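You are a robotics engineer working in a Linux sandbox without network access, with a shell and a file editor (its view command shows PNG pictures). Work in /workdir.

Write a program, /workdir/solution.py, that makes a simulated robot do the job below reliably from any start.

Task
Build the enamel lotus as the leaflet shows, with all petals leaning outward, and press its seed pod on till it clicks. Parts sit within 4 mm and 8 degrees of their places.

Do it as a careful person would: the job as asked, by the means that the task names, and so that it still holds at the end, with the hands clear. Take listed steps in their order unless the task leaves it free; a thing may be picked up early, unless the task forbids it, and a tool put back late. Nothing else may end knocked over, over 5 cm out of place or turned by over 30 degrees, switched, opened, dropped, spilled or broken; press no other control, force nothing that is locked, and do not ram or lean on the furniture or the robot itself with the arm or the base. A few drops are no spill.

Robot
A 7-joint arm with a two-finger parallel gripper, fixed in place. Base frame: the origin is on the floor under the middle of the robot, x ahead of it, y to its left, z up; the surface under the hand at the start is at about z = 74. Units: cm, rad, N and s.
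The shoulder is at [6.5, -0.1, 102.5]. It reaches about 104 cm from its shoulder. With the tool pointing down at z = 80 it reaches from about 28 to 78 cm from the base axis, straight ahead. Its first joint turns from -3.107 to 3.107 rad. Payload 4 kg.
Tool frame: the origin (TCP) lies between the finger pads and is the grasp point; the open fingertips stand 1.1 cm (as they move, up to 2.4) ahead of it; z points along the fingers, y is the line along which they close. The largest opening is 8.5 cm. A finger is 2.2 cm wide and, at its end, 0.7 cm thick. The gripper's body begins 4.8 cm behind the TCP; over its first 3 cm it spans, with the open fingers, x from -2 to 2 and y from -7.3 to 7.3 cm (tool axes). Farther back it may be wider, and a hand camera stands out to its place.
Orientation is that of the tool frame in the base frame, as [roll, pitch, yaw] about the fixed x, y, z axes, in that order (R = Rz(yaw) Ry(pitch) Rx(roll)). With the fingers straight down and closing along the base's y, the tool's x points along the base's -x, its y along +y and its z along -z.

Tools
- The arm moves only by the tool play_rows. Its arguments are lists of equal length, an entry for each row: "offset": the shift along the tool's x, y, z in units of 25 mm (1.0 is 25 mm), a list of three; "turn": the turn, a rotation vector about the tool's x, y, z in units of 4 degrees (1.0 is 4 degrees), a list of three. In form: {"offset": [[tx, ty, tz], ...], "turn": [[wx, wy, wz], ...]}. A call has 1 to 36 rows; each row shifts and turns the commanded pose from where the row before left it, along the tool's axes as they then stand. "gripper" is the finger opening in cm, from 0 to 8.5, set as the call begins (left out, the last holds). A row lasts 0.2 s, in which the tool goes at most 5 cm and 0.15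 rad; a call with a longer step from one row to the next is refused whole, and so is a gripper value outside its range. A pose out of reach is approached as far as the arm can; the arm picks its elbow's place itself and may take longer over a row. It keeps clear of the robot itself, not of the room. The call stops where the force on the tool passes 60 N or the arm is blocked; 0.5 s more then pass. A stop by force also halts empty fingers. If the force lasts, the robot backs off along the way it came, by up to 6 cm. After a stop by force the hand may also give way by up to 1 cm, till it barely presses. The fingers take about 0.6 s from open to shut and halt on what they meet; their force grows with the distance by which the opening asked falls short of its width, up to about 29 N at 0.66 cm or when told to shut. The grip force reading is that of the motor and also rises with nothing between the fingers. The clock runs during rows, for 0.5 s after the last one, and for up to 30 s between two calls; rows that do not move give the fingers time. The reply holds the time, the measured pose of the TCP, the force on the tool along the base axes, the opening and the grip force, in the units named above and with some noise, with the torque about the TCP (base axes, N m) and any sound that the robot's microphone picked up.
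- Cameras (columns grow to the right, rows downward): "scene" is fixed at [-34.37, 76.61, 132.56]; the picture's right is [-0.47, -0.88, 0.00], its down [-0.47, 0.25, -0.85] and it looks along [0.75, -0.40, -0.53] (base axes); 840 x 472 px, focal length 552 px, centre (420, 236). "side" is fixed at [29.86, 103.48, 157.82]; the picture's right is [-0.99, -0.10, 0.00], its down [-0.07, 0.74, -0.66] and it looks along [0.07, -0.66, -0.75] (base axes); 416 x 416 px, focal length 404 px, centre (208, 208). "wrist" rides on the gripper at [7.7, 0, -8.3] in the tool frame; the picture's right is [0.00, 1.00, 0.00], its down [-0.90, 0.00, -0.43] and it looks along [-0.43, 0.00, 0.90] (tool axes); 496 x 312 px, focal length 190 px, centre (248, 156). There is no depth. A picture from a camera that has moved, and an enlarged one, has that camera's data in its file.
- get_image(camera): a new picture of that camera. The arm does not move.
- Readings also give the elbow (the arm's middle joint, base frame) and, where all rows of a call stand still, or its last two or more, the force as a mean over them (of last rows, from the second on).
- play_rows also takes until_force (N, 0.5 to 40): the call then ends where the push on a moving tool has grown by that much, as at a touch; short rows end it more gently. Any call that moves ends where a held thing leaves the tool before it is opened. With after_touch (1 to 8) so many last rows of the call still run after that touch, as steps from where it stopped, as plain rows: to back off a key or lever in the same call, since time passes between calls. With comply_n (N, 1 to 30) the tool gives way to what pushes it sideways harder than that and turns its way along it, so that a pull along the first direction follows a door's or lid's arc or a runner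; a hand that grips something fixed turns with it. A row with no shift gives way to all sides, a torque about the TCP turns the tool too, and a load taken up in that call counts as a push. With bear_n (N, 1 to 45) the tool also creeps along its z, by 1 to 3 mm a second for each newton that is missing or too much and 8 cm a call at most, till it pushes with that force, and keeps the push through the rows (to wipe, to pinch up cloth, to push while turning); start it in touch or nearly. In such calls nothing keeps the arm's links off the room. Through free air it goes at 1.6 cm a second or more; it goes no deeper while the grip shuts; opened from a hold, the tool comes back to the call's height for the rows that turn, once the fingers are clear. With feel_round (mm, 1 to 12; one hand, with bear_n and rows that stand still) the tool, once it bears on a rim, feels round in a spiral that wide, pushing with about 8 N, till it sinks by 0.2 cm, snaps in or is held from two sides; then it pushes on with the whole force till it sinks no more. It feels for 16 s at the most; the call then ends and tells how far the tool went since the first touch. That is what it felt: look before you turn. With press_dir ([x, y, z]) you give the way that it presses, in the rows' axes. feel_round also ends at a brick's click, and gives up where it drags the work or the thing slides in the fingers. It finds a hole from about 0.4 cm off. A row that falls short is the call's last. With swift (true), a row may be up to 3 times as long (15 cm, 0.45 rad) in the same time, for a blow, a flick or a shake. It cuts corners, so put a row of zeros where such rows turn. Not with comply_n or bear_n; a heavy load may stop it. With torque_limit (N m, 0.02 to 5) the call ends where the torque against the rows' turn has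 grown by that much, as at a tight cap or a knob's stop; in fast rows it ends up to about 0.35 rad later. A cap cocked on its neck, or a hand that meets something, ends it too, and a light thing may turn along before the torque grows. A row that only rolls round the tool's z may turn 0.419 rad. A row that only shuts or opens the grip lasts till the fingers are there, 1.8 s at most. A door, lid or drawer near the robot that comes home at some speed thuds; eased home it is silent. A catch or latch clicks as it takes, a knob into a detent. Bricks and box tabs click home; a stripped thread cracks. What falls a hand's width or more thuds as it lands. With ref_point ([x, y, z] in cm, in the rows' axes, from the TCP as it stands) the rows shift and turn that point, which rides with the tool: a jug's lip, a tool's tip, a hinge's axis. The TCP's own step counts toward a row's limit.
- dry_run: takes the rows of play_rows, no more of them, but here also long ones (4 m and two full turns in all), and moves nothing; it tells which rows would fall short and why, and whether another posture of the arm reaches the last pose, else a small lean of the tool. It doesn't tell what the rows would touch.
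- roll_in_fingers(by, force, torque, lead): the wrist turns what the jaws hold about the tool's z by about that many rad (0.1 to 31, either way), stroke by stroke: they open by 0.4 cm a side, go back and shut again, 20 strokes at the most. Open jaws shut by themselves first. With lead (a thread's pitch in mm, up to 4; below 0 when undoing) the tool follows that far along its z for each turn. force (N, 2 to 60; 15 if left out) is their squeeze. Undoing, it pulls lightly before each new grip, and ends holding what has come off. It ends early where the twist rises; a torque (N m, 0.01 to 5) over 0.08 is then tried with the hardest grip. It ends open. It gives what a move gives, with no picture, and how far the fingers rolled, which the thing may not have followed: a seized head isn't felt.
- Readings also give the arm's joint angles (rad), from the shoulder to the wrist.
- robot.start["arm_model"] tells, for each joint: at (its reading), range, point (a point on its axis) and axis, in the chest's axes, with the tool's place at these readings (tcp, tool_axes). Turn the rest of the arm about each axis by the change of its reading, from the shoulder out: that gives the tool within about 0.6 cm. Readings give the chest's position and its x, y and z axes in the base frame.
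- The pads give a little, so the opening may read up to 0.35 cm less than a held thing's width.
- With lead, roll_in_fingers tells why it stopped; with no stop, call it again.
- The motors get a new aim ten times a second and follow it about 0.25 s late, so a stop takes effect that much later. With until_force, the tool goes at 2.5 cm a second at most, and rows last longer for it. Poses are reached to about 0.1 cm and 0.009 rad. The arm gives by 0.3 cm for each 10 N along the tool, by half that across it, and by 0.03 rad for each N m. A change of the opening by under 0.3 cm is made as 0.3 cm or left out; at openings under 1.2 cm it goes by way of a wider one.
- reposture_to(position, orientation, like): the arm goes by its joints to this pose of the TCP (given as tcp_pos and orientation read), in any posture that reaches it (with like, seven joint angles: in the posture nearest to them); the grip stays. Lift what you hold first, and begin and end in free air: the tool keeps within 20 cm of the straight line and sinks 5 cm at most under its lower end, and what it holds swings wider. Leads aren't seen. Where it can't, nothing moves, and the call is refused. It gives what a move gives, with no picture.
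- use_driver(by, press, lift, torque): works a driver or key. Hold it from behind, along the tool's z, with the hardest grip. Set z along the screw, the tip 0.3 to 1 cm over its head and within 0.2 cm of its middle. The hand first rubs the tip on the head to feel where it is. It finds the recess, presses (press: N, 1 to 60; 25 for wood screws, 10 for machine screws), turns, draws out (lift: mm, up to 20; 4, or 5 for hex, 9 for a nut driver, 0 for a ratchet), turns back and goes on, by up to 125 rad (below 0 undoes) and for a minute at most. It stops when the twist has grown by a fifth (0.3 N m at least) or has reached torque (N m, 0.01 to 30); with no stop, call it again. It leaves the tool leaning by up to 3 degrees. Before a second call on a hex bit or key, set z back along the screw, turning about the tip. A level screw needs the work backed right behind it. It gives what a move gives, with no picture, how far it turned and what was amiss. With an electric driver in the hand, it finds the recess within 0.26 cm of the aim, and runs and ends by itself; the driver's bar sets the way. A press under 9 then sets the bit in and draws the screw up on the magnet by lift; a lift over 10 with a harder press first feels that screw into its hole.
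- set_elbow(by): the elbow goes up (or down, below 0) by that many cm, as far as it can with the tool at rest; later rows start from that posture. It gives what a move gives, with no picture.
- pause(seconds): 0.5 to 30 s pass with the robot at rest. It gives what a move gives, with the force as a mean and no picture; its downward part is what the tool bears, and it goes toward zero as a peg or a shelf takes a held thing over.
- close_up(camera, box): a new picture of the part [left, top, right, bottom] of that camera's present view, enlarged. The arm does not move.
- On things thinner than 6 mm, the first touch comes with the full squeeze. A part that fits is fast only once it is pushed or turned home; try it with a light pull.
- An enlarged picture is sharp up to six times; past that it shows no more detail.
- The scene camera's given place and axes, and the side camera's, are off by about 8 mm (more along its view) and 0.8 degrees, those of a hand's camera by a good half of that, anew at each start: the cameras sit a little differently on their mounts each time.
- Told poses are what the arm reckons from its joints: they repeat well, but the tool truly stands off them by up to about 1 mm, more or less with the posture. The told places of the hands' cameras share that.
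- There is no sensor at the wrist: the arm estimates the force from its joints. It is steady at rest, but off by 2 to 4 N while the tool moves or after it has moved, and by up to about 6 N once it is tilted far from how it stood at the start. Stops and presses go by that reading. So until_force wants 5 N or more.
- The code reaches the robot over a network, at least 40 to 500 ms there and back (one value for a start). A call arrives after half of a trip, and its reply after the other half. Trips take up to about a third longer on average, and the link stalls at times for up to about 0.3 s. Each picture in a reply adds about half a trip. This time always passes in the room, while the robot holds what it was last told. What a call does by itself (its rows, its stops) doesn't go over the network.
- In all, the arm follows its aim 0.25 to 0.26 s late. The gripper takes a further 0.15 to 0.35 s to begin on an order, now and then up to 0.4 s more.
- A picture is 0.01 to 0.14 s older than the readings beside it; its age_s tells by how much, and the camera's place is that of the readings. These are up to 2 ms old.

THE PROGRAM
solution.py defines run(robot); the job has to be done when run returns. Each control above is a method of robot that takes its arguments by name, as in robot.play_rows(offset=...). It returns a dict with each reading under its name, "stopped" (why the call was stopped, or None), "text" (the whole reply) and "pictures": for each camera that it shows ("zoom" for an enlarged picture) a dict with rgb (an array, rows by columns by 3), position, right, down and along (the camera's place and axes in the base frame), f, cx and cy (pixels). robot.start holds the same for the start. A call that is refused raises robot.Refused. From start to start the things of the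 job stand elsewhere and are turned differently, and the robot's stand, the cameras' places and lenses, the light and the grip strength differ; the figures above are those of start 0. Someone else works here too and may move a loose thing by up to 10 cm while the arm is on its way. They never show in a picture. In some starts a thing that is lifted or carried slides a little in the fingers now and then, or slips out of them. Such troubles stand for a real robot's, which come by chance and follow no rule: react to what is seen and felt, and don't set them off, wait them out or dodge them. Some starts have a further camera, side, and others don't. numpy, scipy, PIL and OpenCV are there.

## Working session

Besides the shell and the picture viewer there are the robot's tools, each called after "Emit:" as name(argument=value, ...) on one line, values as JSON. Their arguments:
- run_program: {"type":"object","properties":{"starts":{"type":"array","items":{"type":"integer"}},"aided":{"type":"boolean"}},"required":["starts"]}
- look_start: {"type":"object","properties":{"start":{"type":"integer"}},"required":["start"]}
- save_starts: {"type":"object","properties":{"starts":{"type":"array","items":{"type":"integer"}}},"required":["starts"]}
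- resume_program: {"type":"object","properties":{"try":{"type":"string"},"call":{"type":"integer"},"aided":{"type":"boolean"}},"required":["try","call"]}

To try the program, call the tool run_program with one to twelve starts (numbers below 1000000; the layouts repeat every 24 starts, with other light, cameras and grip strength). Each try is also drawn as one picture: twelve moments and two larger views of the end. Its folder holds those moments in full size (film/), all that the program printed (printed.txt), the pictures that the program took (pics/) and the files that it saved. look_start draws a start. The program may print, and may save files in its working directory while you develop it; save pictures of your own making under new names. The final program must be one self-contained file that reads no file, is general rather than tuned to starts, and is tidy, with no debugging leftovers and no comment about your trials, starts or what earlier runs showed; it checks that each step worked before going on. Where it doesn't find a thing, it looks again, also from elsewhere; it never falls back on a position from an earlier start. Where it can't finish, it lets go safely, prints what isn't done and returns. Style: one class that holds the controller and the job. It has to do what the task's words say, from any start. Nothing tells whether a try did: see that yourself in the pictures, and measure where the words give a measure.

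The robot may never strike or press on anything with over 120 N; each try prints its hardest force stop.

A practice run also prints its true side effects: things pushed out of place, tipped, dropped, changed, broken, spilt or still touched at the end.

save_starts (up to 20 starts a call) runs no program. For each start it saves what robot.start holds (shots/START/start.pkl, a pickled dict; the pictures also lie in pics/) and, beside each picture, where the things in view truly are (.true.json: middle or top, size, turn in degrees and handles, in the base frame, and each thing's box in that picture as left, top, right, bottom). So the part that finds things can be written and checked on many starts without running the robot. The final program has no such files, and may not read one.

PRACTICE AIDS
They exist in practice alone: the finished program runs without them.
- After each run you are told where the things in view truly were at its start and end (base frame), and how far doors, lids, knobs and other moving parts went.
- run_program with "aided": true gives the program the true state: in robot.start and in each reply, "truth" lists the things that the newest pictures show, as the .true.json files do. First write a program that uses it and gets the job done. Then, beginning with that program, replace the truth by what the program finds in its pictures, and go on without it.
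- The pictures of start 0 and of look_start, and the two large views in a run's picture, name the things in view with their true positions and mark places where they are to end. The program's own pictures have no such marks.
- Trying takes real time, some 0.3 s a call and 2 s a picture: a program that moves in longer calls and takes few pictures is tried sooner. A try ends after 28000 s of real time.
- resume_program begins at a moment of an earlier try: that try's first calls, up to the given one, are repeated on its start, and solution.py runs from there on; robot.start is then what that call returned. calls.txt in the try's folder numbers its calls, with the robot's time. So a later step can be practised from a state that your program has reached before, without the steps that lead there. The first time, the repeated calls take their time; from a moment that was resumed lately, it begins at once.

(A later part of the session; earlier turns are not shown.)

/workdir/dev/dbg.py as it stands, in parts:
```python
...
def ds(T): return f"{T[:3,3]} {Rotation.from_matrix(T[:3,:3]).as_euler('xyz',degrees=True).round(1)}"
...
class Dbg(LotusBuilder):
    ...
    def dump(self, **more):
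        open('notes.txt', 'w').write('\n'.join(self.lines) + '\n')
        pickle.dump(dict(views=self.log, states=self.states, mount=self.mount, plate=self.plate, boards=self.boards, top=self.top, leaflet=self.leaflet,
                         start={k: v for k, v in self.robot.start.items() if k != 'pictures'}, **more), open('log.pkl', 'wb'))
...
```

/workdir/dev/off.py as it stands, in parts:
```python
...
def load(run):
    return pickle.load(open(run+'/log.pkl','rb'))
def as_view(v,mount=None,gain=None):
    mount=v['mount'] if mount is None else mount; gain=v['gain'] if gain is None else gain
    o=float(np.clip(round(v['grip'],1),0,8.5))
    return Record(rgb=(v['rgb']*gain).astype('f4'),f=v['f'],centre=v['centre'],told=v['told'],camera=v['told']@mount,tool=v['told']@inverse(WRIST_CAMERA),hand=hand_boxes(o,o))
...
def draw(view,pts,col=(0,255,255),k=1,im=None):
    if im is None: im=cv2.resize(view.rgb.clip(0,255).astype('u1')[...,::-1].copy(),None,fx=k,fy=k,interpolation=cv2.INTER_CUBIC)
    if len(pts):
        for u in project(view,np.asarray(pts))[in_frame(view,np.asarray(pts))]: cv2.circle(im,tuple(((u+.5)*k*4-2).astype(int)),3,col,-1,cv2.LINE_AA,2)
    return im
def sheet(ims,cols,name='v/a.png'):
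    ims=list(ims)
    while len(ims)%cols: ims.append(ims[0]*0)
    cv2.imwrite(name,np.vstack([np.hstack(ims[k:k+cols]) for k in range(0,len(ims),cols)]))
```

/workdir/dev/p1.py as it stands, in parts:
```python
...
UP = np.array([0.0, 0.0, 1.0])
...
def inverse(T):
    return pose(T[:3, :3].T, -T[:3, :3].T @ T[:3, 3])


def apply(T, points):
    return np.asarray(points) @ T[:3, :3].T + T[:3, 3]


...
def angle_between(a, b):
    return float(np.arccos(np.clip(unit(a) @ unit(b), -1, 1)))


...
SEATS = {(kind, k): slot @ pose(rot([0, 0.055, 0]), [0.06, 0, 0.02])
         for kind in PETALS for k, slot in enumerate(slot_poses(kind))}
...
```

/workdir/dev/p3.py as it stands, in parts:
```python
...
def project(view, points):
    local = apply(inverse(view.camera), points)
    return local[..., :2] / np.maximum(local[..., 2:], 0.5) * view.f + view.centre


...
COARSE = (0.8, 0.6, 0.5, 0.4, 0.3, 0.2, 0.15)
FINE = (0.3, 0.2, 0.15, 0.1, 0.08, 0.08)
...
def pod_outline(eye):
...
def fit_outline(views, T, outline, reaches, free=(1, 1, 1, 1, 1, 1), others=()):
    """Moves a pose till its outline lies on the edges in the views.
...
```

```bash
cd /workdir; ls runs | tail -8; cat runs/019_start0/notes.txt | cut -c1-260; cat dev/sh.py
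```

```text
016_start17
016_start18
016_start19
017_start1
017_start15
018_start15
019_start0
019_start3
99 v16 examine [26.5  56.83 74.1 ] 21 l0.83 l0.87 l0.82 l0.78 l0.86 flower 0
133 v19 examine [71.11 13.18 74.1 ] 21 l0.83 l0.87 l0.82 l0.78 l0.86 s0.79 s0.77 s0.73 s0.84 p0.75 s0.73 flower 0
133 v19 plan pod [73.28 21.97 76.79] -> end shut 3.1 worth 0.73 0.19 tilt 23 grip [2.64 0.   3.28] [130.4   7.6 -83.5]
156 v20  renew True [ 0.01 -0.25 -0.07] 2.3
156 v20  replan pod [73.29 21.73 76.72] -> end shut 3.1 worth 0.73 0.19 tilt 25 grip [2.64 0.   3.28] [130.4   7.6 -83.5]
160 v20   play {'until_force': 8} stop: None F [-0.1, 0.5, 0.0] w 4.03 z 77.88
162 v20   play {'gripper': 0.0} stop: None F [0.0, 0.4, 0.2] w 3.19 z 77.87
167 v21   held n1 0.52 tab moved [ 0.06 -0.02 -0.2 ] turn [ 0.4  8.2 -0.6] vs rough [0.02 0.   0.01] err [0. 0. 0.]
167 v21 put_away
181 v21   play {'until_force': 6} stop: stopped in row 21: the force on the tool changed by as much as was asked; t F [0.4, -0.3, 1.0] w 3.19 z 78.24
209 v24 examine [58.58 26.99 74.1 ] 10 l0.83 l0.87 l0.82 l0.78 l0.86 s0.79 s0.77 s0.73 s0.84 s0.73 p0.75 flower 0
209 v24 plan pod [58.75 26.37 75.61] -> end shut 3.1 worth 0.73 0.15 tilt 22 grip [-2.99 -0.    3.04] [-163.3   58.5 -160.6]
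230 v25  renew True [-0.06 -0.05 -0.  ] 1.4
230 v25  replan pod [58.68 26.32 75.6 ] -> end shut 3.1 worth 0.71 0.17 tilt 30 grip [ 2.64 -0.    3.6 ] [-168.3   49.    15.3]
240 v25   play {'until_force': 8} stop: None F [0.6, -2.2, 2.8] w 3.99 z 76.85
242 v25   play {'gripper': 0.0} stop: None F [0.7, -1.9, 3.4] w 3.15 z 76.89
247 v26   held n1 0.62 tab moved [ 0.12 -0.04 -0.02] turn [ 0.5  5.7 -0.6] vs rough [ 0.   -0.    0.01] err [0. 0. 0.]
247 v26 put_away
258 v26   play {'until_force': 6} stop: stopped in row 21: the force on the tool changed by as much as was asked; t F [0.9, -1.1, 0.8] w 3.15 z 78.57
285 v29 examine [58.58 26.99 74.1 ] 10 l0.83 l0.87 l0.82 l0.78 l0.86 s0.79 s0.77 s0.73 s0.84 s0.73 p0.69 flower 0
285 v29 plan pod [58.75 26.28 75.62] -> end shut 3.1 worth 0.72 0.18 tilt 29 grip [2.64 0.   3.53] [-137.6   29.5   61.7]
300 v30  renew True [-0.03 -0.03 -0.03] 2.3
300 v30  replan pod [58.72 26.25 75.59] -> end shut 3.1 worth 0.73 0.15 tilt 22 grip [-2.99 -0.    3.03] [-127.    33.8 -112.8]
309 v30   play {'until_force': 8} stop: None F [1.1, -1.3, 0.7] w 4.03 z 76.86
312 v30   play {'gripper': 0.0} stop: None F [1.0, -1.1, -0.1] w 3.15 z 76.89
316 v31   held n1 0.74 tab moved [-0.11  0.15  0.74] turn [-0.6  4.5 -1. ] vs rough [0.06 0.02 0.1 ] err [0. 0. 0.]
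333 v32   held n1 0.69 tab moved [ 1.51 -0.04  1.07] turn [-0.1 20.5 -0.3] vs rough [0.25 0.07 0.15] err [0. 0. 0.]
333 v32 set_down pod end None [58.58 26.99 74.1 ] [ 0.  0. 60.] tilt 55
338 v33   held n1 0.65 tab moved [ 0.68  0.23 -0.57] turn [-2.2  3.  -0.5] vs rough [-0.    0.01 -0.01] err [0. 0. 0.]
341 v33   play {'until_force': 6} stop: stopped in row 5: the force on the tool changed by as much as was asked; th F [1.9, 1.0, 0.1] w 3.15 z 78.77
346 v33 plan pod [58.58 26.99 76.7 ] -> stand shut 3.1 worth 0.75 0.75 tilt 0 grip [0.   0.   4.52] [180.   0.   0.]
361 v34  renew False [0. 0. 0.] 0.0
384 v37 examine [58.58 26.99 76.7 ] 14 l0.83 l0.87 l0.82 l0.78 l0.86 s0.79 s0.77 s0.73 s0.90 p0.81 flower 0
384 v37 plan pod [59.27 25.46 75.61] -> table shut 3.1 worth 0.49 -0.65 tilt 24 grip [3.4  0.   2.44] [-103.   -39.3   98.3]
400 v38  renew True [-0.06  0.01 -0.01] 1.4
400 v38  replan pod [59.21 25.48 75.6 ] -> table shut 3.1 worth 0.49 -0.65 tilt 23 grip [ 3.4  -0.    2.44] [-103.   -39.3   98.3]
404 v38   play {'until_force': 8} stop: None F [1.0, -1.1, 0.7] w 3.99 z 77.44
406 v38   play {'gripper': 0.0} stop: None F [1.6, -1.3, 0.4] w 3.19 z 77.47
410 v39   held n1 0.69 tab moved [ 0.09  0.06 -0.18] turn [-0.2  1.1  1.2] vs rough [-0.    0.    0.01] err [0. 0. 0.]
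425 v40   held n1 0.59 tab moved [ 0.03 -0.   -0.07] turn [-0.   0.5 -0.3] vs rough [ 0.1   0.05 -0.16] err [0. 0. 0.]
425 v40 set_down pod table None [60.72 25.61 75.86] [  0.   78.  147.2] tilt 49
431 v41   held n1 0.60 tab moved [-0.33 -0.06  0.55] turn [ 0.3 -4.8 -1.4] vs rough [-0.  0.  0.] err [0. 0. 0.]
434 v41   play {'until_force': 6} stop: None F [0.2, -0.6, 1.4] w 3.19 z 77.84
463 v44 examine [58.58 26.99 76.4 ] 8 l0.83 l0.87 l0.82 l0.78 l0.86 s0.79 s0.77 s0.73 s0.90 p0.75 flower 0
463 v44 plan pod [63.22 30.53 75.62] -> end shut 3.1 worth 0.72 0.18 tilt 29 grip [ 2.64 -0.    3.45] [134.1  22.5 -69.6]
484 v45  renew True [-0.   -0.07  0.02] 7.8
484 v45  replan pod [63.21 30.46 75.65] -> end shut 3.1 worth 0.72 0.14 tilt 27 grip [-2.99  0.    3.04] [123.7  25.7 106.1]
489 v45 SETBACK the hand did not get where it was sent
491 v45 plan pod [63.21 30.46 75.65] -> end shut 3.1 worth 0.72 0.14 tilt 27 grip [-2.99  0.    3.04] [123.7  25.7 106.1]
511 v46  renew False [0. 0. 0.] 0.0
536 v49 examine [63.21 30.46 75.65] 14 l0.83 l0.87 l0.82 l0.78 l0.86 s0.79 s0.77 s0.73 s0.90 p0.74 flower 0
536 v49 plan pod [63.16 30.52 75.61] -> end shut 3.1 worth 0.71 0.17 tilt 32 grip [-2.64  0.    3.57] [130.  -0.  90.]
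550 v50  renew True [-0.09  0.08  0.01] 3.8
550 v50  replan pod [63.07 30.6  75.62] -> end shut 3.1 worth 0.72 0.18 tilt 30 grip [-2.64  0.    3.52] [130.   0.  90.]
553 v50   play {'until_force': 8} stop: None F [1.0, 0.4, -1.8] w 4.07 z 76.85
555 v50   play {'gripper': 0.0} stop: None F [1.1, 0.4, -1.8] w 3.19 z 76.84
559 v51   held n1 0.79 tab moved [0.08 0.18 0.04] turn [-1.5  1.1 -1.7] vs rough [-0.05  0.18 -0.05] err [0. 0. 0.]
567 v52   held n1 0.79 tab moved [-0.42  0.05  0.27] turn [-0.2 -2.4  0. ] vs rough [-0.   -0.02  0.01] err [0. 0. 0.]
567 v52 set_down pod end None [58.58 26.99 74.1 ] [0. 0. 0.] tilt 48
572 v53   held n2 0.77 tab moved [0.08 0.01 0.  ] turn [-0.1  0.8 -0.1] vs rough [0.01 0.07 0.02] err [0. 0. 0.]
576 v53   play {'until_force': 6} stop: stopped in row 5: the force on the tool changed by as much as was asked; th F [0.3, 0.1, 3.2] w 3.15 z 79.56
580 v53 plan pod [58.58 26.99 76.7 ] -> stand shut 3.1 worth 0.75 0.75 tilt 0 grip [0.   0.   4.52] [180.   0.   0.]
596 v54  renew True [-0.36  0.07  0.01] 0.5
596 v54  replan pod [58.22 27.06 76.7 ] -> stand shut 3.1 worth 0.75 0.75 tilt 0 grip [ 0.   -0.    4.52] [180.   0.   0.]
599 v54   play {'until_force': 8} stop: None F [1.4, 0.4, -0.1] w 4.03 z 78.56
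601 v54   play {'gripper': 0.0} stop: None F [1.6, 0.5, 0.4] w 3.15 z 78.58
606 v55   held n1 0.63 tab moved [ 0.07  0.02 -0.14] turn [-0.3  0.9  0. ] vs rough [-0.  0.  0.] err [0. 0. 0.]
611 v56   held n2 0.65 tab moved [-0.02 -0.02 -0.02] turn [ 0.8 -1.  -0. ] vs rough [-0.  0. -0.] err [0. 0. 0.]
611 v57   goal [0.05 0.05] 0.1
611 v57 press_on pod stand ('pod', 0) [38.81 32.68 81.9 ] [ 0.   0.  11.2] tilt 1
615 v58   held n3 0.66 tab moved [0. 0. 0.] turn [-0.  0.  0.] vs rough [ 0.   -0.01 -0.01] err [0. 0. 0.]
618 v59   held n3 0.64 tab moved [ 0. -0.  0.] turn [0.  0.1 0. ] vs rough [-0.01  0.   -0.  ] err [0. 0. 0.]
618 v59   slot [0. 0.]
628 v59   play {'bear_n': 25, 'feel_round': 5} stop: stopped in row 3: it sank and bears again, or is held from two sides; the c F [1.4, 1.7, 0.2] w 3.15 z 86.35 the tool went since the first touch: [-0.07, -0.08, -0.14] heard: snap
629 v60   held n3 0.50 tab moved [ 0.01  0.01 -0.  ] turn [-0.1  0.1  0.3] vs rough [ 0.05 -0.09  0.02] err [0. 0. 0.]
637 v61   seated ('pod', 0) True 0.71 [ 0.05 -0.04  0.26] [-0.4 -0.4  0. ]
658 v64   seated ('pod', 0) True 0.67 [ 0.09 -0.13  0.19] [-2.3 -1.4  0. ]
658 v64 inspect_flower l0.83 l0.87 l0.82 l0.78 l0.86 s0.79 s0.77 s0.73 s0.90 flower 1
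import sys,pickle,cv2,numpy as np
# sh.py cols tags(,) logs...
cols=int(sys.argv[1]); tags=sys.argv[2].split(','); ims=[]
for f in sys.argv[3:]:
    for i,v in enumerate(pickle.load(open(f if f.endswith('pkl') else f+'/log.pkl','rb'))['views']):
        if 'all' in tags or v['tag'] in tags or str(i) in tags or any('-' in t and int(t.split('-')[0])<=i<=int(t.split('-')[1]) for t in tags):
            im=cv2.resize(v['rgb'][...,::-1].copy(),(496,312)); cv2.putText(im,f"{f.split('/')[1]} {i} {v['tag']}",(4,14),0,.5,(0,255,255)); ims.append(im)
while len(ims)%cols: ims.append(ims[0]*0)
cv2.imwrite('v/a.png',np.vstack([np.hstack(ims[k:k+cols]) for k in range(0,len(ims),cols)]))
```

```bash
cd /workdir; head -40 runs/019_start3/notes.txt | cut -c1-260; cat dev/p5.py
```

```text
109 v16 examine [18.97 52.5  74.04] 21 l0.82 l0.87 l0.78 l0.90 l0.83 flower 0
142 v19 examine [63.69 12.88 74.04] 21 l0.82 l0.87 l0.78 l0.90 l0.83 s0.70 s0.58 s0.67 s0.73 s0.86 p0.73 flower 0
142 v19 plan pod [68.36  3.69 76.45] -> end shut 3.1 worth 0.73 0.15 tilt 22 grip [-2.99  0.    3.05] [149.4  54.5 143.9]
159 v20  renew True [-0.02  0.03 -0.  ] 1.2
159 v20  replan pod [68.34  3.72 76.45] -> end shut 3.1 worth 0.73 0.15 tilt 21 grip [-2.99 -0.    3.02] [149.4  54.5 143.9]
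163 v20   play {'until_force': 8} stop: None F [1.5, 1.1, 1.8] w 4.03 z 77.77
165 v20   play {'gripper': 0.0} stop: None F [0.7, 0.4, 1.6] w 3.17 z 77.73
170 v21   held n1 0.57 tab moved [-1.08 -0.06  0.65] turn [ 0.4 -8.2  0.7] vs rough [ 0.01  0.   -0.  ] err [0. 0. 0.]
180 v22   held n1 0.38 tab moved [ 1.78 -0.23  0.6 ] turn [ 1.  22.8  1.8] vs rough [ 0.01 -0.31  0.15] err [0. 0. 0.]
180 v22 set_down pod end None [-1.91 57.45 74.04] [ 0.  0. 15.] tilt 68
186 v23   held n2 0.46 tab moved [-0.04  0.18 -0.22] turn [-1.2 -1.6 -1.2] vs rough [ 0.03 -0.18  0.05] err [0. 0. 0.]
189 v23   play {'until_force': 6} stop: None F [-0.3, -1.5, 3.9] w 3.17 z 78.55
194 v23 plan pod [-1.91 57.45 76.64] -> stand shut 3.1 worth 0.75 0.75 tilt 0 grip [0.   0.   4.52] [180.   0.   0.]
213 v24  renew True [ 0.71 -0.    0.08] 4.8
213 v24  replan pod [-1.2  57.45 76.72] -> stand shut 3.1 worth 0.75 0.75 tilt 4 grip [0.   0.   4.52] [180.   0.   0.]
216 v24   play {'until_force': 8} stop: None F [-0.6, -0.4, 1.7] w 4.09 z 78.57
218 v24   play {'gripper': 0.0} stop: None F [1.2, -0.2, 3.5] w 3.17 z 78.67
222 v24   play {} stop: stopped in row 3: the held thing left the tool; the commanded pose is now t F [-0.5, -1.1, 1.5] w 0.0 z 89.72 heard: thud
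222 v24 SETBACK the hand did not get where it was sent
224 v24   play {'gripper': 0.0} stop: None F [-0.5, -1.1, 1.6] w 0.0 z 89.72
249 v27 examine [-1.07 57.42 89.72] 16 l0.82 l0.87 l0.78 l0.90 s0.70 s0.58 s0.67 s0.73 s0.86 l0.89 p0.73 flower 0
249 v27 plan NONE
249 v27 drag [ 3.13 64.43 78.72] [-0.26 -0.97  0.  ]
257 v27   play {'gripper': 0.0} stop: None F [-0.4, -0.4, -0.1] w 0.0 z 95.74
264 v28  renew True [-0.03 -0.   -0.  ] 0.6
267 v28   play {'until_force': 8} stop: None F [0.4, -0.2, 0.4] w 0.0 z 81.92
271 v28   play {'until_force': 5} stop: stopped in row 14: the force on the tool changed by as much as was asked; t F [0.0, 0.2, 1.8] w 0.0 z 80.96
274 v28   play {'bear_n': 5} stop: None F [-0.5, 0.6, 4.7] w 0.0 z 81.44
300 v31 examine [ 2.67 62.74 78.72] 9 l0.82 l0.87 l0.78 l0.90 s0.70 s0.58 s0.67 s0.73 s0.86 l0.91 p0.73 flower 0
300 v31 plan NONE
300 v31 drag [ 3.02 64.13 78.71] [ 0.87 -0.5   0.  ]
310 v31   play {'gripper': 0.0} stop: None F [-0.6, 0.6, 0.0] w 0.0 z 89.36
317 v32  renew True [0.01 0.06 0.  ] 0.2
320 v32   play {'until_force': 8} stop: None F [0.3, 0.7, -0.3] w 0.0 z 81.9
324 v32   play {'until_force': 5} stop: stopped in row 13: the force on the tool changed by as much as was asked; t F [0.1, 0.0, 1.6] w 0.0 z 80.98
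327 v32   play {'bear_n': 5} stop: None F [0.9, 0.4, 3.4] w 0.0 z 81.37
351 v35 examine [ 4.54 63.26 78.71] 9 l0.82 l0.87 l0.78 l0.90 s0.70 s0.58 s0.67 s0.73 s0.86 l0.88 p0.70 flower 0
351 v35 plan NONE
351 v35 drag [ 2.86 64.14 78.71] [-0.97 -0.26  0.  ]
360 v35   play {'gripper': 0.0} stop: None F [-0.1, 0.3, 1.1] w 0.0 z 89.34


# ---------------------------------------------------------------- finding the loose parts

YELLOW, RED, PINK, WHITE, GOLDEN = np.eye(5)
PAINT = {"large": (PINK, RED, YELLOW), "small": (WHITE, PINK, YELLOW)}


def paint_map(view):
    """How much each pixel looks like each of the four enamels, and like yellow enamel or brass."""
    r, g, b = np.moveaxis(cv2.GaussianBlur(view.rgb, (0, 0), 0.7) + 6, 2, 0)
    redness, yellowness, lit = (r - g) / r, (g - b) / r, ramp(r, 55, 85)
    red, golden = ramp(redness, 0.52, 0.66), ramp(yellowness, 0.36, 0.46)
    white = ramp(yellowness, 0.2, 0.13) * ramp(redness, 0.2, 0.12) * ramp(b, 105, 135)
    return lit[..., None] * np.dstack([golden * ramp(yellowness, 0.38, 0.5) * ramp(redness, 0.34, 0.26), red,
                                       ramp(redness - yellowness, 0.1, 0.22) * (1 - red), white, golden])


def directions(count):
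    """Unit vectors spread evenly over the sphere."""
    z = (2 * np.arange(count) + 1) / count - 1
    return np.array([np.sqrt(1 - h * h) * level(2.39996 * k) + h * UP for k, h in enumerate(z)])


def toward(axis):
    """The least turn that takes z to this axis."""
    return rot(unit(np.cross(UP, axis) + [1e-9, 0, 0]) * angle_between(UP, axis))


@lru_cache(maxsize=None)
def template(kind):
    """Points on a part with the weight of each enamel there, and the turns in which it is sought."""
    if kind == "pod":
        points = np.array([np.interp(z, *POD_PROFILE[1:-1].T) * 0.85 * level(a) + z * UP
                           for z in (0.1, 0.6, 2.6, 4.3) for a in rad(np.arange(0, 360, 45))])
        axes = [UP, -UP] + [level(a) + rise * UP for a in rad(np.arange(0, 360, 15)) for rise in (-0.25, 0.2)]
        return Record(anchor=2.55 * UP, points=points, weights=np.tile(GOLDEN / len(points), (len(points), 1)),
                      turns=np.array([toward(unit(axis)) for axis in axes]))
    m = PETALS[kind]
    rows = []
    for zone, colour in enumerate(PAINT[kind]):
        chosen = np.flatnonzero(m.zone == zone)[2::(4, 4, 3)[zone]]
        rows += [(p, colour * (0.45, 0.35, 0.2)[zone] / len(chosen))
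                 for p in m.points[chosen] - (0.5, 0.25, 0.25)[zone] * m.out[chosen]]
    chosen = np.flatnonzero(m.zone == 0)[2::4]
    rows += [(p, PAINT[kind][0] * -0.25 / len(chosen)) for p in m.points[chosen] + 0.5 * m.out[chosen]]
    turns = [toward(normal) @ rot([0, 0, spin]) @ m.blade[:3, :3].T
             for normal in directions(110) for spin in rad(np.arange(0, 360, 15))]
    points, weights = (np.array(column) for column in zip(*rows))
    return Record(anchor=m.heart, points=points, weights=weights, turns=np.array(turns))


def paint_scores(views, maps, kind, turns, anchor):
    """For each turn of a part about its anchor, how well its enamels agree with the views (to 1)."""
    t = template(kind)
    points = (t.points - t.anchor) @ turns.transpose(0, 2, 1) + anchor
    scores = [(sample(view, paint, points) * t.weights).sum((1, 2)) for view, paint in zip(views, maps)
              if in_sight(view, anchor[None])[0]]
    return np.mean(scores, axis=0) if scores else np.zeros(len(turns))


def likely_spots(view, paint, height):
    """The pixels of a view where a petal's heart or the pod may show, as (pixel, kinds)."""
    def scale_at(pixel):
        return view.f / np.linalg.norm(on_level(view, pixel, height) - view.camera[:3, 3])

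    def blobs(mask):
        _, labels, stats, centres = cv2.connectedComponentsWithStats(mask.astype(np.uint8))
        return [(pixel, stats[k, cv2.CC_STAT_AREA] / scale_at(pixel) ** 2, labels == k)
                for k, pixel in enumerate(centres) if k and stats[k, cv2.CC_STAT_AREA] > 0.25 * scale_at(pixel) ** 2]

    spots = []
    for pixel, area, mask in blobs(paint @ YELLOW > 0.5):
        beside = cv2.distanceTransform((~mask).astype(np.uint8), cv2.DIST_L2, 3) < 0.7 * scale_at(pixel) + 1
        painted = paint[beside].sum(0) / scale_at(pixel) ** 2
        kinds = [kind for kind in PETALS if painted @ PAINT[kind][1] > 0.15]
        spots += [(pixel, kinds)] if kinds and area < 8 else []
    size = int(scale_at(np.array(paint.shape[1::-1]) / 2)) | 1
    disc = cv2.getStructuringElement(cv2.MORPH_ELLIPSE, (size, size))
    solid = cv2.morphologyEx(cv2.medianBlur((paint @ GOLDEN > 0.5).astype(np.uint8), size), cv2.MORPH_OPEN, disc)
    return spots + [(pixel, ["pod"]) for pixel, area, _ in blobs(solid) if 5.5 < area < 25]


def body_points(parts):
    return np.vstack([apply(part.pose, MODELS[part.kind].body) for part in parts] + [np.zeros((0, 3))])


def fit_part(views, kind, T, others=(), reaches=COARSE + FINE[2:]):
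    T, share = fit_outline(views, T, OUTLINES[kind], reaches, others=others)
    return Record(kind=kind, pose=T, share=share, came_to=None)


def match_part(views, maps, kind, anchors, others):
    """The part of this kind that best fits the views with its anchor at one of these places."""
    t = template(kind)
    scores = np.array([paint_scores(views, maps, kind, t.turns, anchor) for anchor in anchors])
    least = max(0.3, 0.75 * scores.max())
    best = Record(kind=kind, share=0.0)
    for _ in range(8):
        a, k = np.unravel_index(scores.argmax(), scores.shape)
        if scores[a, k] < least or best.share > 0.8:
            break
        part = fit_part(views, kind, pose(t.turns[k], anchors[a] - t.turns[k] @ t.anchor), others)
        if paint_scores(views, maps, kind, part.pose[None, :3, :3], apply(part.pose, t.anchor))[0] > 0.3:
            best = max(best, part, key=lambda candidate: candidate.share)
        scores[:, (t.turns * t.turns[k]).sum((1, 2)) > 1 + 2 * np.cos(0.55)] = 0
    return best


def find_parts(views, heights, wanted, known=()):
    """The parts that the views show at these heights and at places that are `wanted`.

    Also gives the places where something like a part shows but none fits.
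    """
    maps = [paint_map(view) for view in views]
    parts, doubts = [], []
    spots = [(view, *spot) for view, paint in zip(views, maps) for spot in likely_spots(view, paint, heights[0])]
    for _ in range(2):
        doubts = []
        for view, pixel, kinds in spots:
            ray = np.array([on_level(view, pixel, height) for height in heights])
            ball = directions(20)[:, None] * (1.5 if kinds == ["pod"] else 0.35)
            yellow = sum(sample(other, paint @ YELLOW, ray + ball).sum(0) for other, paint in zip(views, maps))
            anchors = ray[np.argsort(-yellow)[:2]]
            way = unit(ray[0] - view.camera[:3, 3])
            misses = [np.linalg.norm(np.cross(apply(part.pose, template(part.kind).anchor) - ray[0], way))
                      for part in [*parts, *known]]
            if wanted(anchors[0]) and min(misses, default=9) > 1.2:
                others = body_points([*parts, *known])
                part = max((match_part(views, maps, kind, anchors, others) for kind in kinds), key=lambda p: p.share)
                if part.share > 0.5 and not any(same_part(part, other) for other in [*parts, *known]):
                    parts.append(part)
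                elif part.share <= 0.5:
                    doubts.append(anchors[0])
    return [fit_part(views, part.kind, part.pose, body_points([p for p in [*parts, *known] if p is not part]), FINE)
            for part in parts], doubts


def middle(part):
    return apply(part.pose, MODELS[part.kind].middle)


def alike(a, b, shift, turn):
    """Whether two poses of a part agree within a shift and a turn. The pod's spin doesn't count."""
    turned = angle_between(a.pose[:3, 2], b.pose[:3, 2]) if a.kind == "pod" else turn_between(a.pose, b.pose)
    return np.linalg.norm(middle(a) - middle(b)) < shift and turned < turn


def same_part(a, b):
    """Whether two finds take up the same room."""
    return np.mean(cKDTree(body_points([a])).query(body_points([b]))[0] < 0.35) > 0.3
```

```bash
cd /workdir; python dev/sh.py 3 20,21,25,26,31,32,33,34,51,52,53,55 runs/019_start0; cp v/a.png v/b.png; python dev/sh.py 3 20,21,22,23,24,28 runs/019_start3
```

```text
(no output)
```

View /workdir/v/b.png

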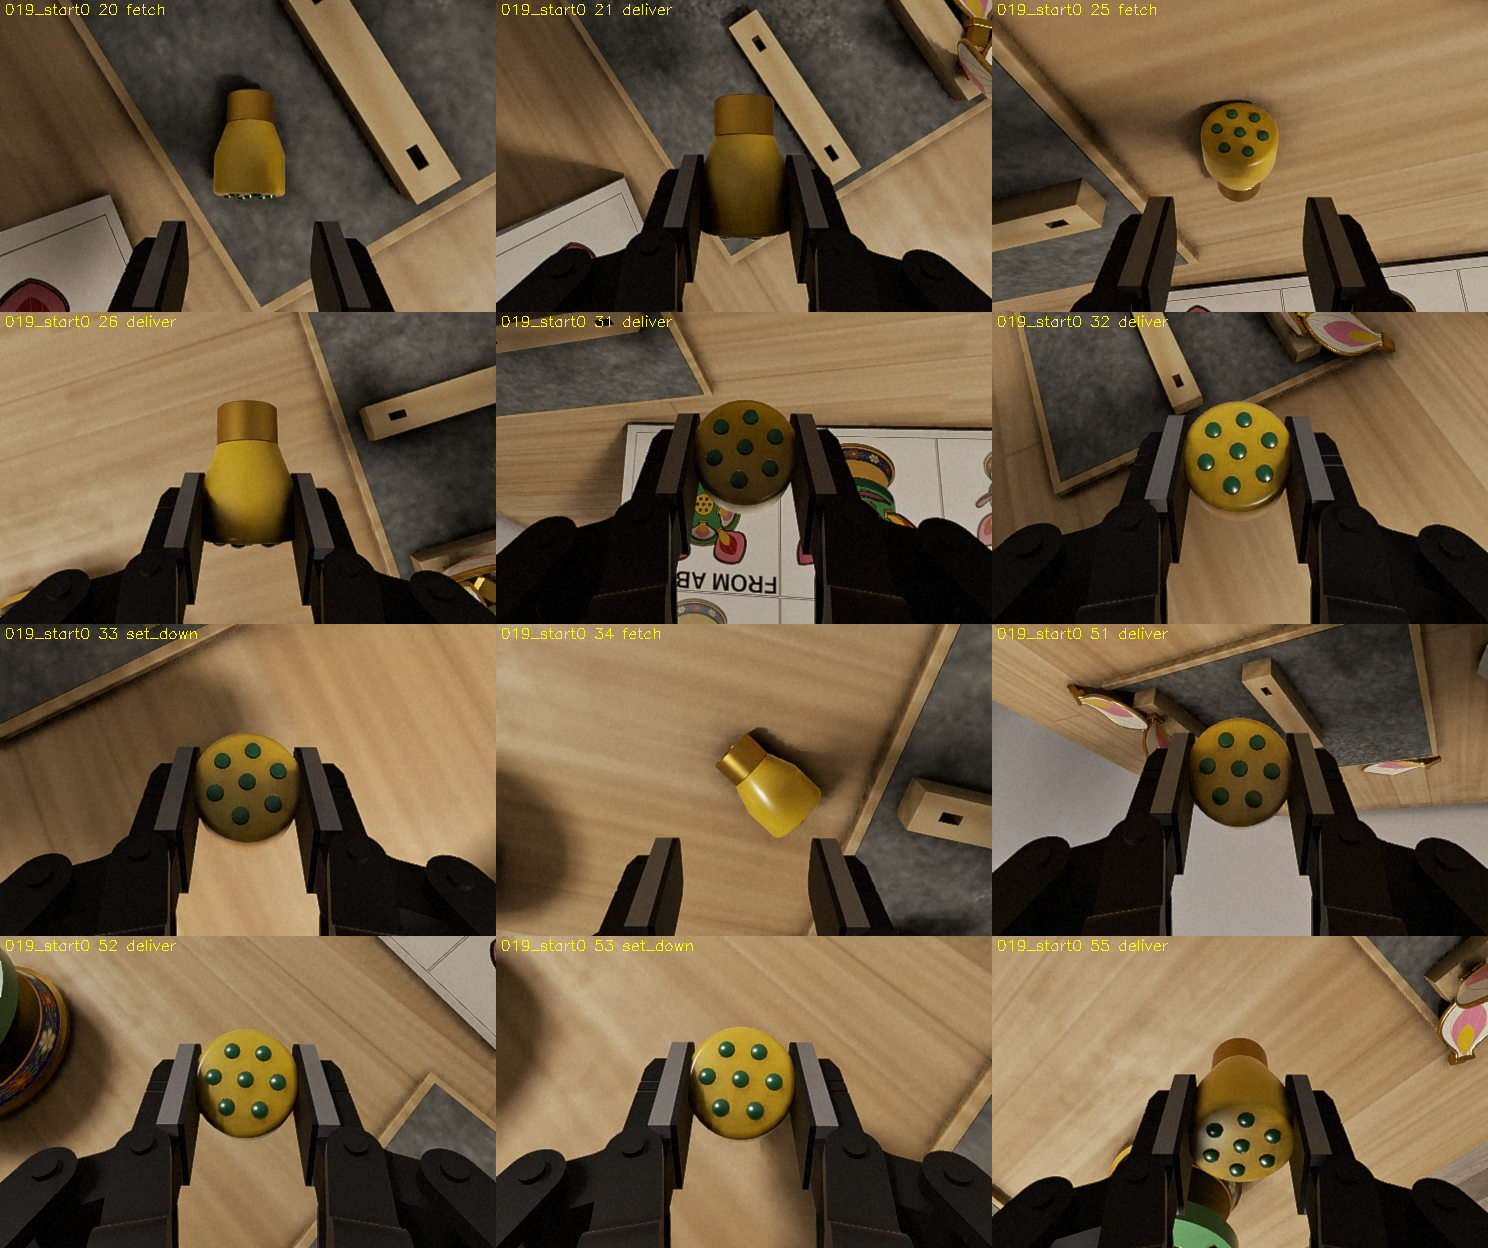

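View /workdir/v/a.png

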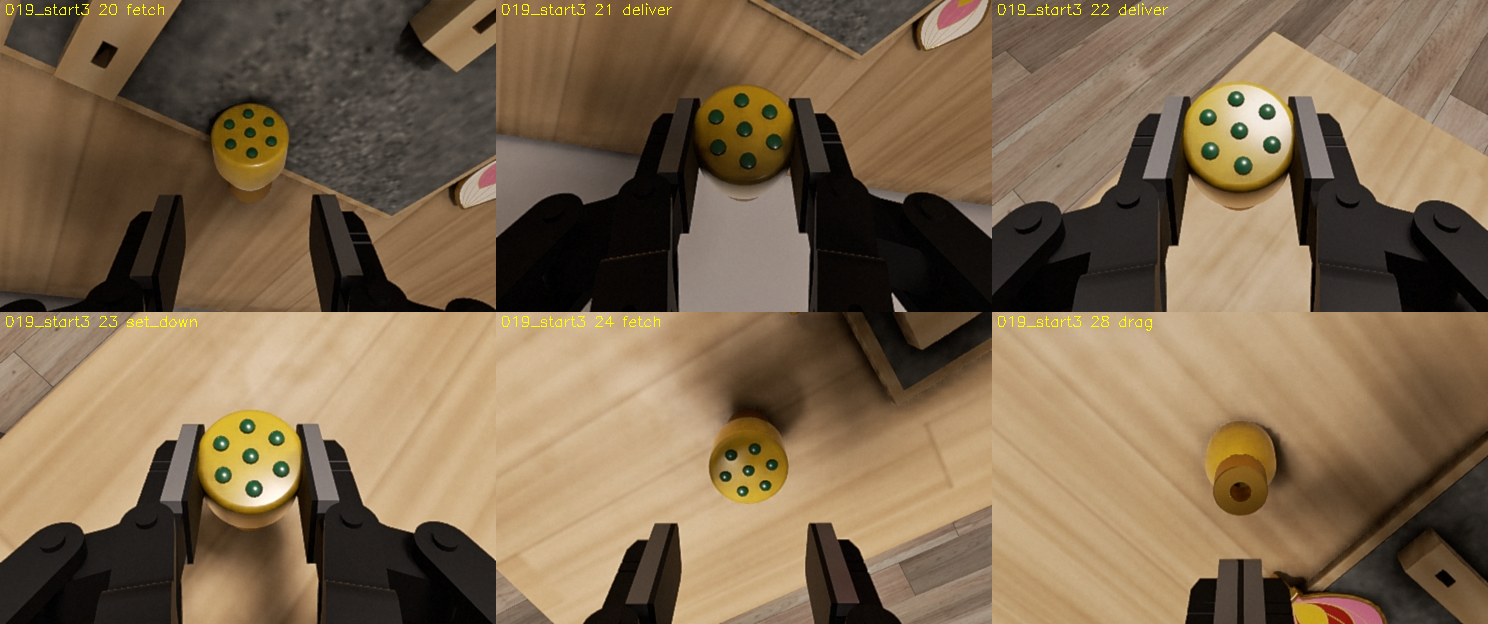

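```bash
cd /workdir; python - <<'E'
import json,glob
for s in (0,3):
    j=json.load(open(glob.glob(f'shots/{s}/pics/*scene*.true.json')[0]))
    for t in (j if isinstance(j,list) else j.get('things',j)):
        print(t)
    break
E
cat dev/off.py; cat dev/p4.py | head -70; ls runs/019_start0 runs/019_start0/film
```

```text
{'name': 'lotus stand', 'centre': [38.8, 32.6, 78.5], 'size': [12.0, 12.0, 9.1], 'yaw': 101.0, 'tilt': 0, 'foot_top_z': [74.0, 83.1], 'box': [408, 203, 474, 273]}
{'name': 'large petal', 'centre': [11.4, 58.5, 74.8], 'size': [5.7, 5.3, 6.7], 'yaw': -51.0, 'tilt': 57, 'foot_top_z': [69.8, 79.8], 'box': [343, 385, 401, 430]}
{'name': 'large petal', 'centre': [33.6, 54.7, 75.2], 'size': [5.7, 5.3, 6.7], 'yaw': 83.0, 'tilt': 50, 'foot_top_z': [70.9, 79.6], 'box': [310, 288, 363, 312]}
{'name': 'large petal', 'centre': [24.3, 48.7, 76.0], 'size': [5.7, 5.3, 6.7], 'yaw': 20.0, 'tilt': 63, 'foot_top_z': [71.8, 80.1], 'box': [374, 305, 419, 331]}
{'name': 'large petal', 'centre': [21.9, 68.0, 75.0], 'size': [5.7, 5.3, 6.7], 'yaw': -135.0, 'tilt': 61, 'foot_top_z': [70.1, 80.0], 'box': [257, 358, 297, 405]}
{'name': 'large petal', 'centre': [27.5, 73.0, 74.5], 'size': [5.7, 5.3, 6.7], 'yaw': -126.0, 'tilt': 52, 'foot_top_z': [69.6, 79.4], 'box': [206, 351, 256, 388]}
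{'name': 'small petal', 'centre': [60.0, 13.8, 79.1], 'size': [3.0, 4.2, 8.0], 'yaw': 46.0, 'tilt': 1, 'foot_top_z': [75.1, 83.1], 'box': [460, 151, 472, 178]}
{'name': 'small petal', 'centre': [55.2, 11.5, 75.8], 'size': [3.0, 4.2, 8.0], 'yaw': 15.0, 'tilt': 50, 'foot_top_z': [72.1, 79.6], 'box': [472, 173, 501, 199]}
{'name': 'small petal', 'centre': [64.3, 1.0, 74.7], 'size': [3.0, 4.2, 8.0], 'yaw': 89.0, 'tilt': 71, 'foot_top_z': [71.3, 78.0], 'box': [491, 158, 508, 173]}
{'name': 'small petal', 'centre': [59.5, 7.9, 75.6], 'size': [3.0, 4.2, 8.0], 'yaw': 11.0, 'tilt': 91, 'foot_top_z': [73.7, 77.5], 'box': [475, 170, 502, 181]}
{'name': 'small petal', 'centre': [87.0, 9.1, 74.5], 'size': [3.0, 4.2, 8.0], 'yaw': -133.0, 'tilt': 70, 'foot_top_z': [71.7, 77.3], 'box': [411, 135, 442, 143]}
{'name': 'seed pod', 'centre': [73.4, 21.4, 76.4], 'size': [3.2, 3.2, 4.6], 'yaw': -140.0, 'tilt': 78, 'foot_top_z': [73.8, 78.9], 'box': [397, 154, 419, 168]}
{'name': 'large petal board', 'centre': [26.6, 56.8, 75.2], 'size': [24.0, 24.0, 2.5], 'yaw': -60.0, 'tilt': 0, 'foot_top_z': [74.0, 76.5], 'box': [224, 269, 450, 428]}
import subprocess,os,glob,json,re,sys
exec(''.join(open(f'dev/{n}.py').read() for n in ('p1','p2','p3','p4','p5','p6','c1','c2','c3','dbg') if os.path.exists(f'dev/{n}.py')))
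def load(run):
    return pickle.load(open(run+'/log.pkl','rb'))
def as_view(v,mount=None,gain=None):
    mount=v['mount'] if mount is None else mount; gain=v['gain'] if gain is None else gain
    o=float(np.clip(round(v['grip'],1),0,8.5))
    return Record(rgb=(v['rgb']*gain).astype('f4'),f=v['f'],centre=v['centre'],told=v['told'],camera=v['told']@mount,tool=v['told']@inverse(WRIST_CAMERA),hand=hand_boxes(o,o))
def truths(n):
    th={}
    for f in glob.glob(f'shots/{n%24}/pics/*.true.json'):
        for t in json.load(open(f))['things']: th[(t['name'],tuple(t['centre']))]=t
    return list(th.values())
def num(run): return int(run.rstrip('/').split('start')[-1])
def draw(view,pts,col=(0,255,255),k=1,im=None):
    if im is None: im=cv2.resize(view.rgb.clip(0,255).astype('u1')[...,::-1].copy(),None,fx=k,fy=k,interpolation=cv2.INTER_CUBIC)
    if len(pts):
        for u in project(view,np.asarray(pts))[in_frame(view,np.asarray(pts))]: cv2.circle(im,tuple(((u+.5)*k*4-2).astype(int)),3,col,-1,cv2.LINE_AA,2)
    return im
def sheet(ims,cols,name='v/a.png'):
    ims=list(ims)
    while len(ims)%cols: ims.append(ims[0]*0)
    cv2.imwrite(name,np.vstack([np.hstack(ims[k:k+cols]) for k in range(0,len(ims),cols)]))


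# ---------------------------------------------------------------- finding the table and what stands on it

LEAFLET_HALF, LEAFLET_HEIGHT, LEAFLET_LEAN = 21.0, 26.5, rad(28)
FELT_BORDER = 0.6


def ramp(x, low, high):
    return np.clip((x - low) / (high - low), 0, 1)


def warmth(view):
    smooth = cv2.GaussianBlur(view.rgb, (0, 0), 0.8)
    return smooth[..., 0] - smooth[..., 2]


def clear_of_hand(view):
    clear = np.ones(view.rgb.shape[:2], np.float32)
    for corners in view.hand.corners.reshape(-1, 8, 3)[:11]:
        cv2.fillConvexPoly(clear, cv2.convexHull(project(view, apply(view.tool, corners)).astype(np.int32)), 0)
    return clear


def wood_evidence(views):
    """For each view a picture that is 1 on wood, -1 on felt, paper and walls, and 0 on the hand."""
    warm = [warmth(view) for view in views]
    usual = np.percentile(np.concatenate([image.ravel() for image in warm]), 85)
    return [(2 * ramp(image / usual, 0.35, 0.62) - 1) * clear_of_hand(view) for view, image in zip(views, warm)]


def find_table(views, inside):
    """The table top's frame (origin on its near edge, y inward) and its two ends along x."""
    cells = level_cells(inside, 100, 1.0)
    seen = sum(sample(view, clear_of_hand(view), cells) for view in views)
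    warm = sum(sample(view, warmth(view).clip(0, 85) * clear_of_hand(view), cells) for view in views)
    offsets, warm = cells[seen > 0.9] - inside, warm[seen > 0.9] / seen[seen > 0.9]

    def sharpest_rise(way, chosen, first, last):
        steps = np.round(offsets[chosen] @ way).astype(int) + 150
        count = np.bincount(steps, None, 301)
        mean = np.bincount(steps, warm[chosen], 301) / np.maximum(count, 1)
        rise = np.convolve(mean, [1, 1, 1, 2, 0, -2, -1, -1, -1], "same")
        rise = (rise * (np.convolve(count < 6, np.ones(9), "same") == 0))[150 + first:150 + last]
        return rise.max(), float(rise.argmax() + first)

    near = np.linalg.norm(offsets, axis=1) < 55
    angles = heading(inside) + rad(np.arange(-60, 60.1, 1))
    way = level(max(angles, key=lambda a: sharpest_rise(level(a), near, -35, -5)[0]))
    edge = sharpest_rise(way, near, -35, -5)[1]
    frame = flat_pose(inside + edge * way, heading(way) - np.pi / 2)
    band = np.abs(offsets @ way - edge - 16) < 15
    ends = [s * sharpest_rise(s * frame[:3, 0], band, -90, -38)[1] for s in (1, -1)]
    return Record(frame=frame, ends=ends)


def place_template(views, points, signs, places, yaws):
    """The level pose at which points marked 1 show wood and those marked -1 don't, and how well (to 1)."""
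    evidence = wood_evidence(views)
    for step, turn in ((1.0, 0.04), (0.6, 0.025), (0.3, 0.012), (0.15, 0.006), (0.15, 0.006)):
        scores = []
        for yaw in yaws:
            spots = places[:, None] + points @ rot([0, 0, yaw]).T
            seen = sum(sample(view, image, spots) for view, image in zip(views, evidence))
            scores.append(np.tanh(seen * 0.7) @ signs / np.abs(signs).sum())
        k, n = np.unravel_index(np.argmax(scores), np.shape(scores))
        best, score = flat_pose(places[n], yaws[k]), float(scores[k][n])
        places, yaws = level_cells(places[n], 3 * step, step).reshape(-1, 3), yaws[k] + turn * np.arange(-3, 4)
    return best, score

runs/019_start0:
calls.txt
film
film.png
log.pkl
notes.txt
pics
printed.txt
solution.py

runs/019_start0/film:
00_0s.png
01_25s.png
02_61s.png
03_91s.png
04_132s.png
05_175s.png
06_226s.png
07_284s.png
08_358s.png
09_444s.png
10_557s.png
11_658s.png
```

View /workdir/start0/pics/000_scene.png

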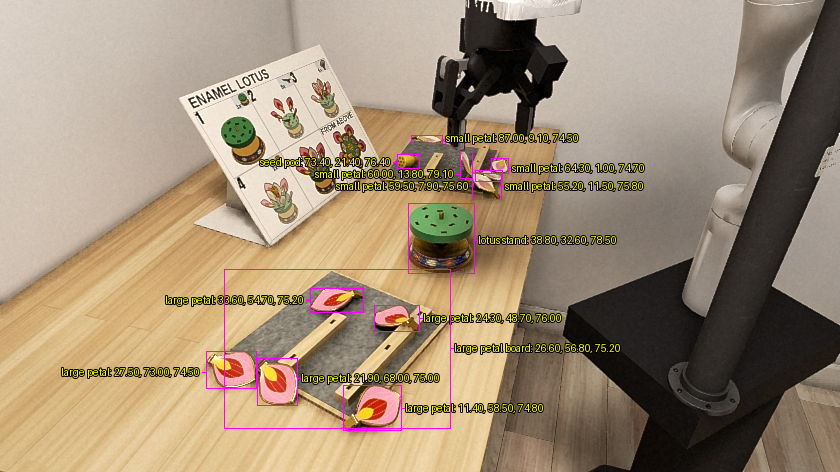

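```bash
cd /workdir; export OMP_NUM_THREADS=1; cat > dev/t11.py <<'E'
exec(open('dev/off.py').read())
L=load('runs/019_start0'); V=[as_view(v) for v in L['views']]
groups=[]
for idx,ref in (((17,18,19,20),20),((22,23,24,25),25),((27,28,29,30),30),((35,36,37,38),38),((42,43,44,45),45),((47,48,49,50),50)):
    groups.append([[V[i] for i in idx],L['views'][ref]['fits'][0][1]])
groups.append([[V[i] for i in (61,62,63,64)],L['plate']@SEATS['pod',0]])
for g in groups:
    g[1],s=fit_outline(g[0],g[1],pod_outline,COARSE+FINE); print(ds(g[1]),'tilt %.1f'%np.degrees(angle_between(g[1][:3,2],UP)),'%.2f'%s, apply(g[1],2.3*UP))
ims=[]
for g,k in ((groups[0],3),(groups[3],3),(groups[6],0),(groups[6],1),(groups[6],2),(groups[4],0),(groups[4],1),(groups[4],2)):
    v=g[0][k]; T=g[1]; pts=apply(T,pod_outline(apply(inverse(T),v.camera[:3,3]))[0]); c=project(v,apply(T,2.3*UP)); sc=v.f/np.linalg.norm(v.camera[:3,3]-T[:3,3]); K=int(round(65/sc))
    im=draw(v,pts,(255,0,0),K); c=(c*K).astype(int); im=cv2.copyMakeBorder(im,200,200,200,200,0); ims.append(im[c[1]:c[1]+400,c[0]:c[0]+400])
sheet(ims,4)
pickle.dump([(g[1]) for g in groups],open('/tmp/podposes.pkl','wb'))
E
python dev/t11.py
```

```text
[73.89 19.38 76.12] [-80.2 -14.4  11.5] tilt 80.5 0.70 [73.34 21.58 76.5 ]
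[60.99 27.62 75.13] [ 57.  -73.7 -28.9] tilt 81.2 0.77 [59.   26.51 75.49]
[60.92 27.61 75.07] [ 75.5 -42.5 -48.6] tilt 79.3 0.68 [59.   26.43 75.5 ]
[58.51 27.91 75.1 ] [80.  15.3 14.6] tilt 80.3 0.78 [59.18 25.74 75.48]
[64.09 28.12 75.18] [-78.3 -31.3  14.1] tilt 80.0 0.71 [63.31 30.25 75.57]
[64.07 28.16 75.12] [-79.5   2.7  21.5] tilt 79.5 0.75 [63.26 30.27 75.54]
[38.9  32.6  82.07] [-1.3 -1.7 11.3] tilt 2.1 0.66 [38.82 32.64 84.37]
```

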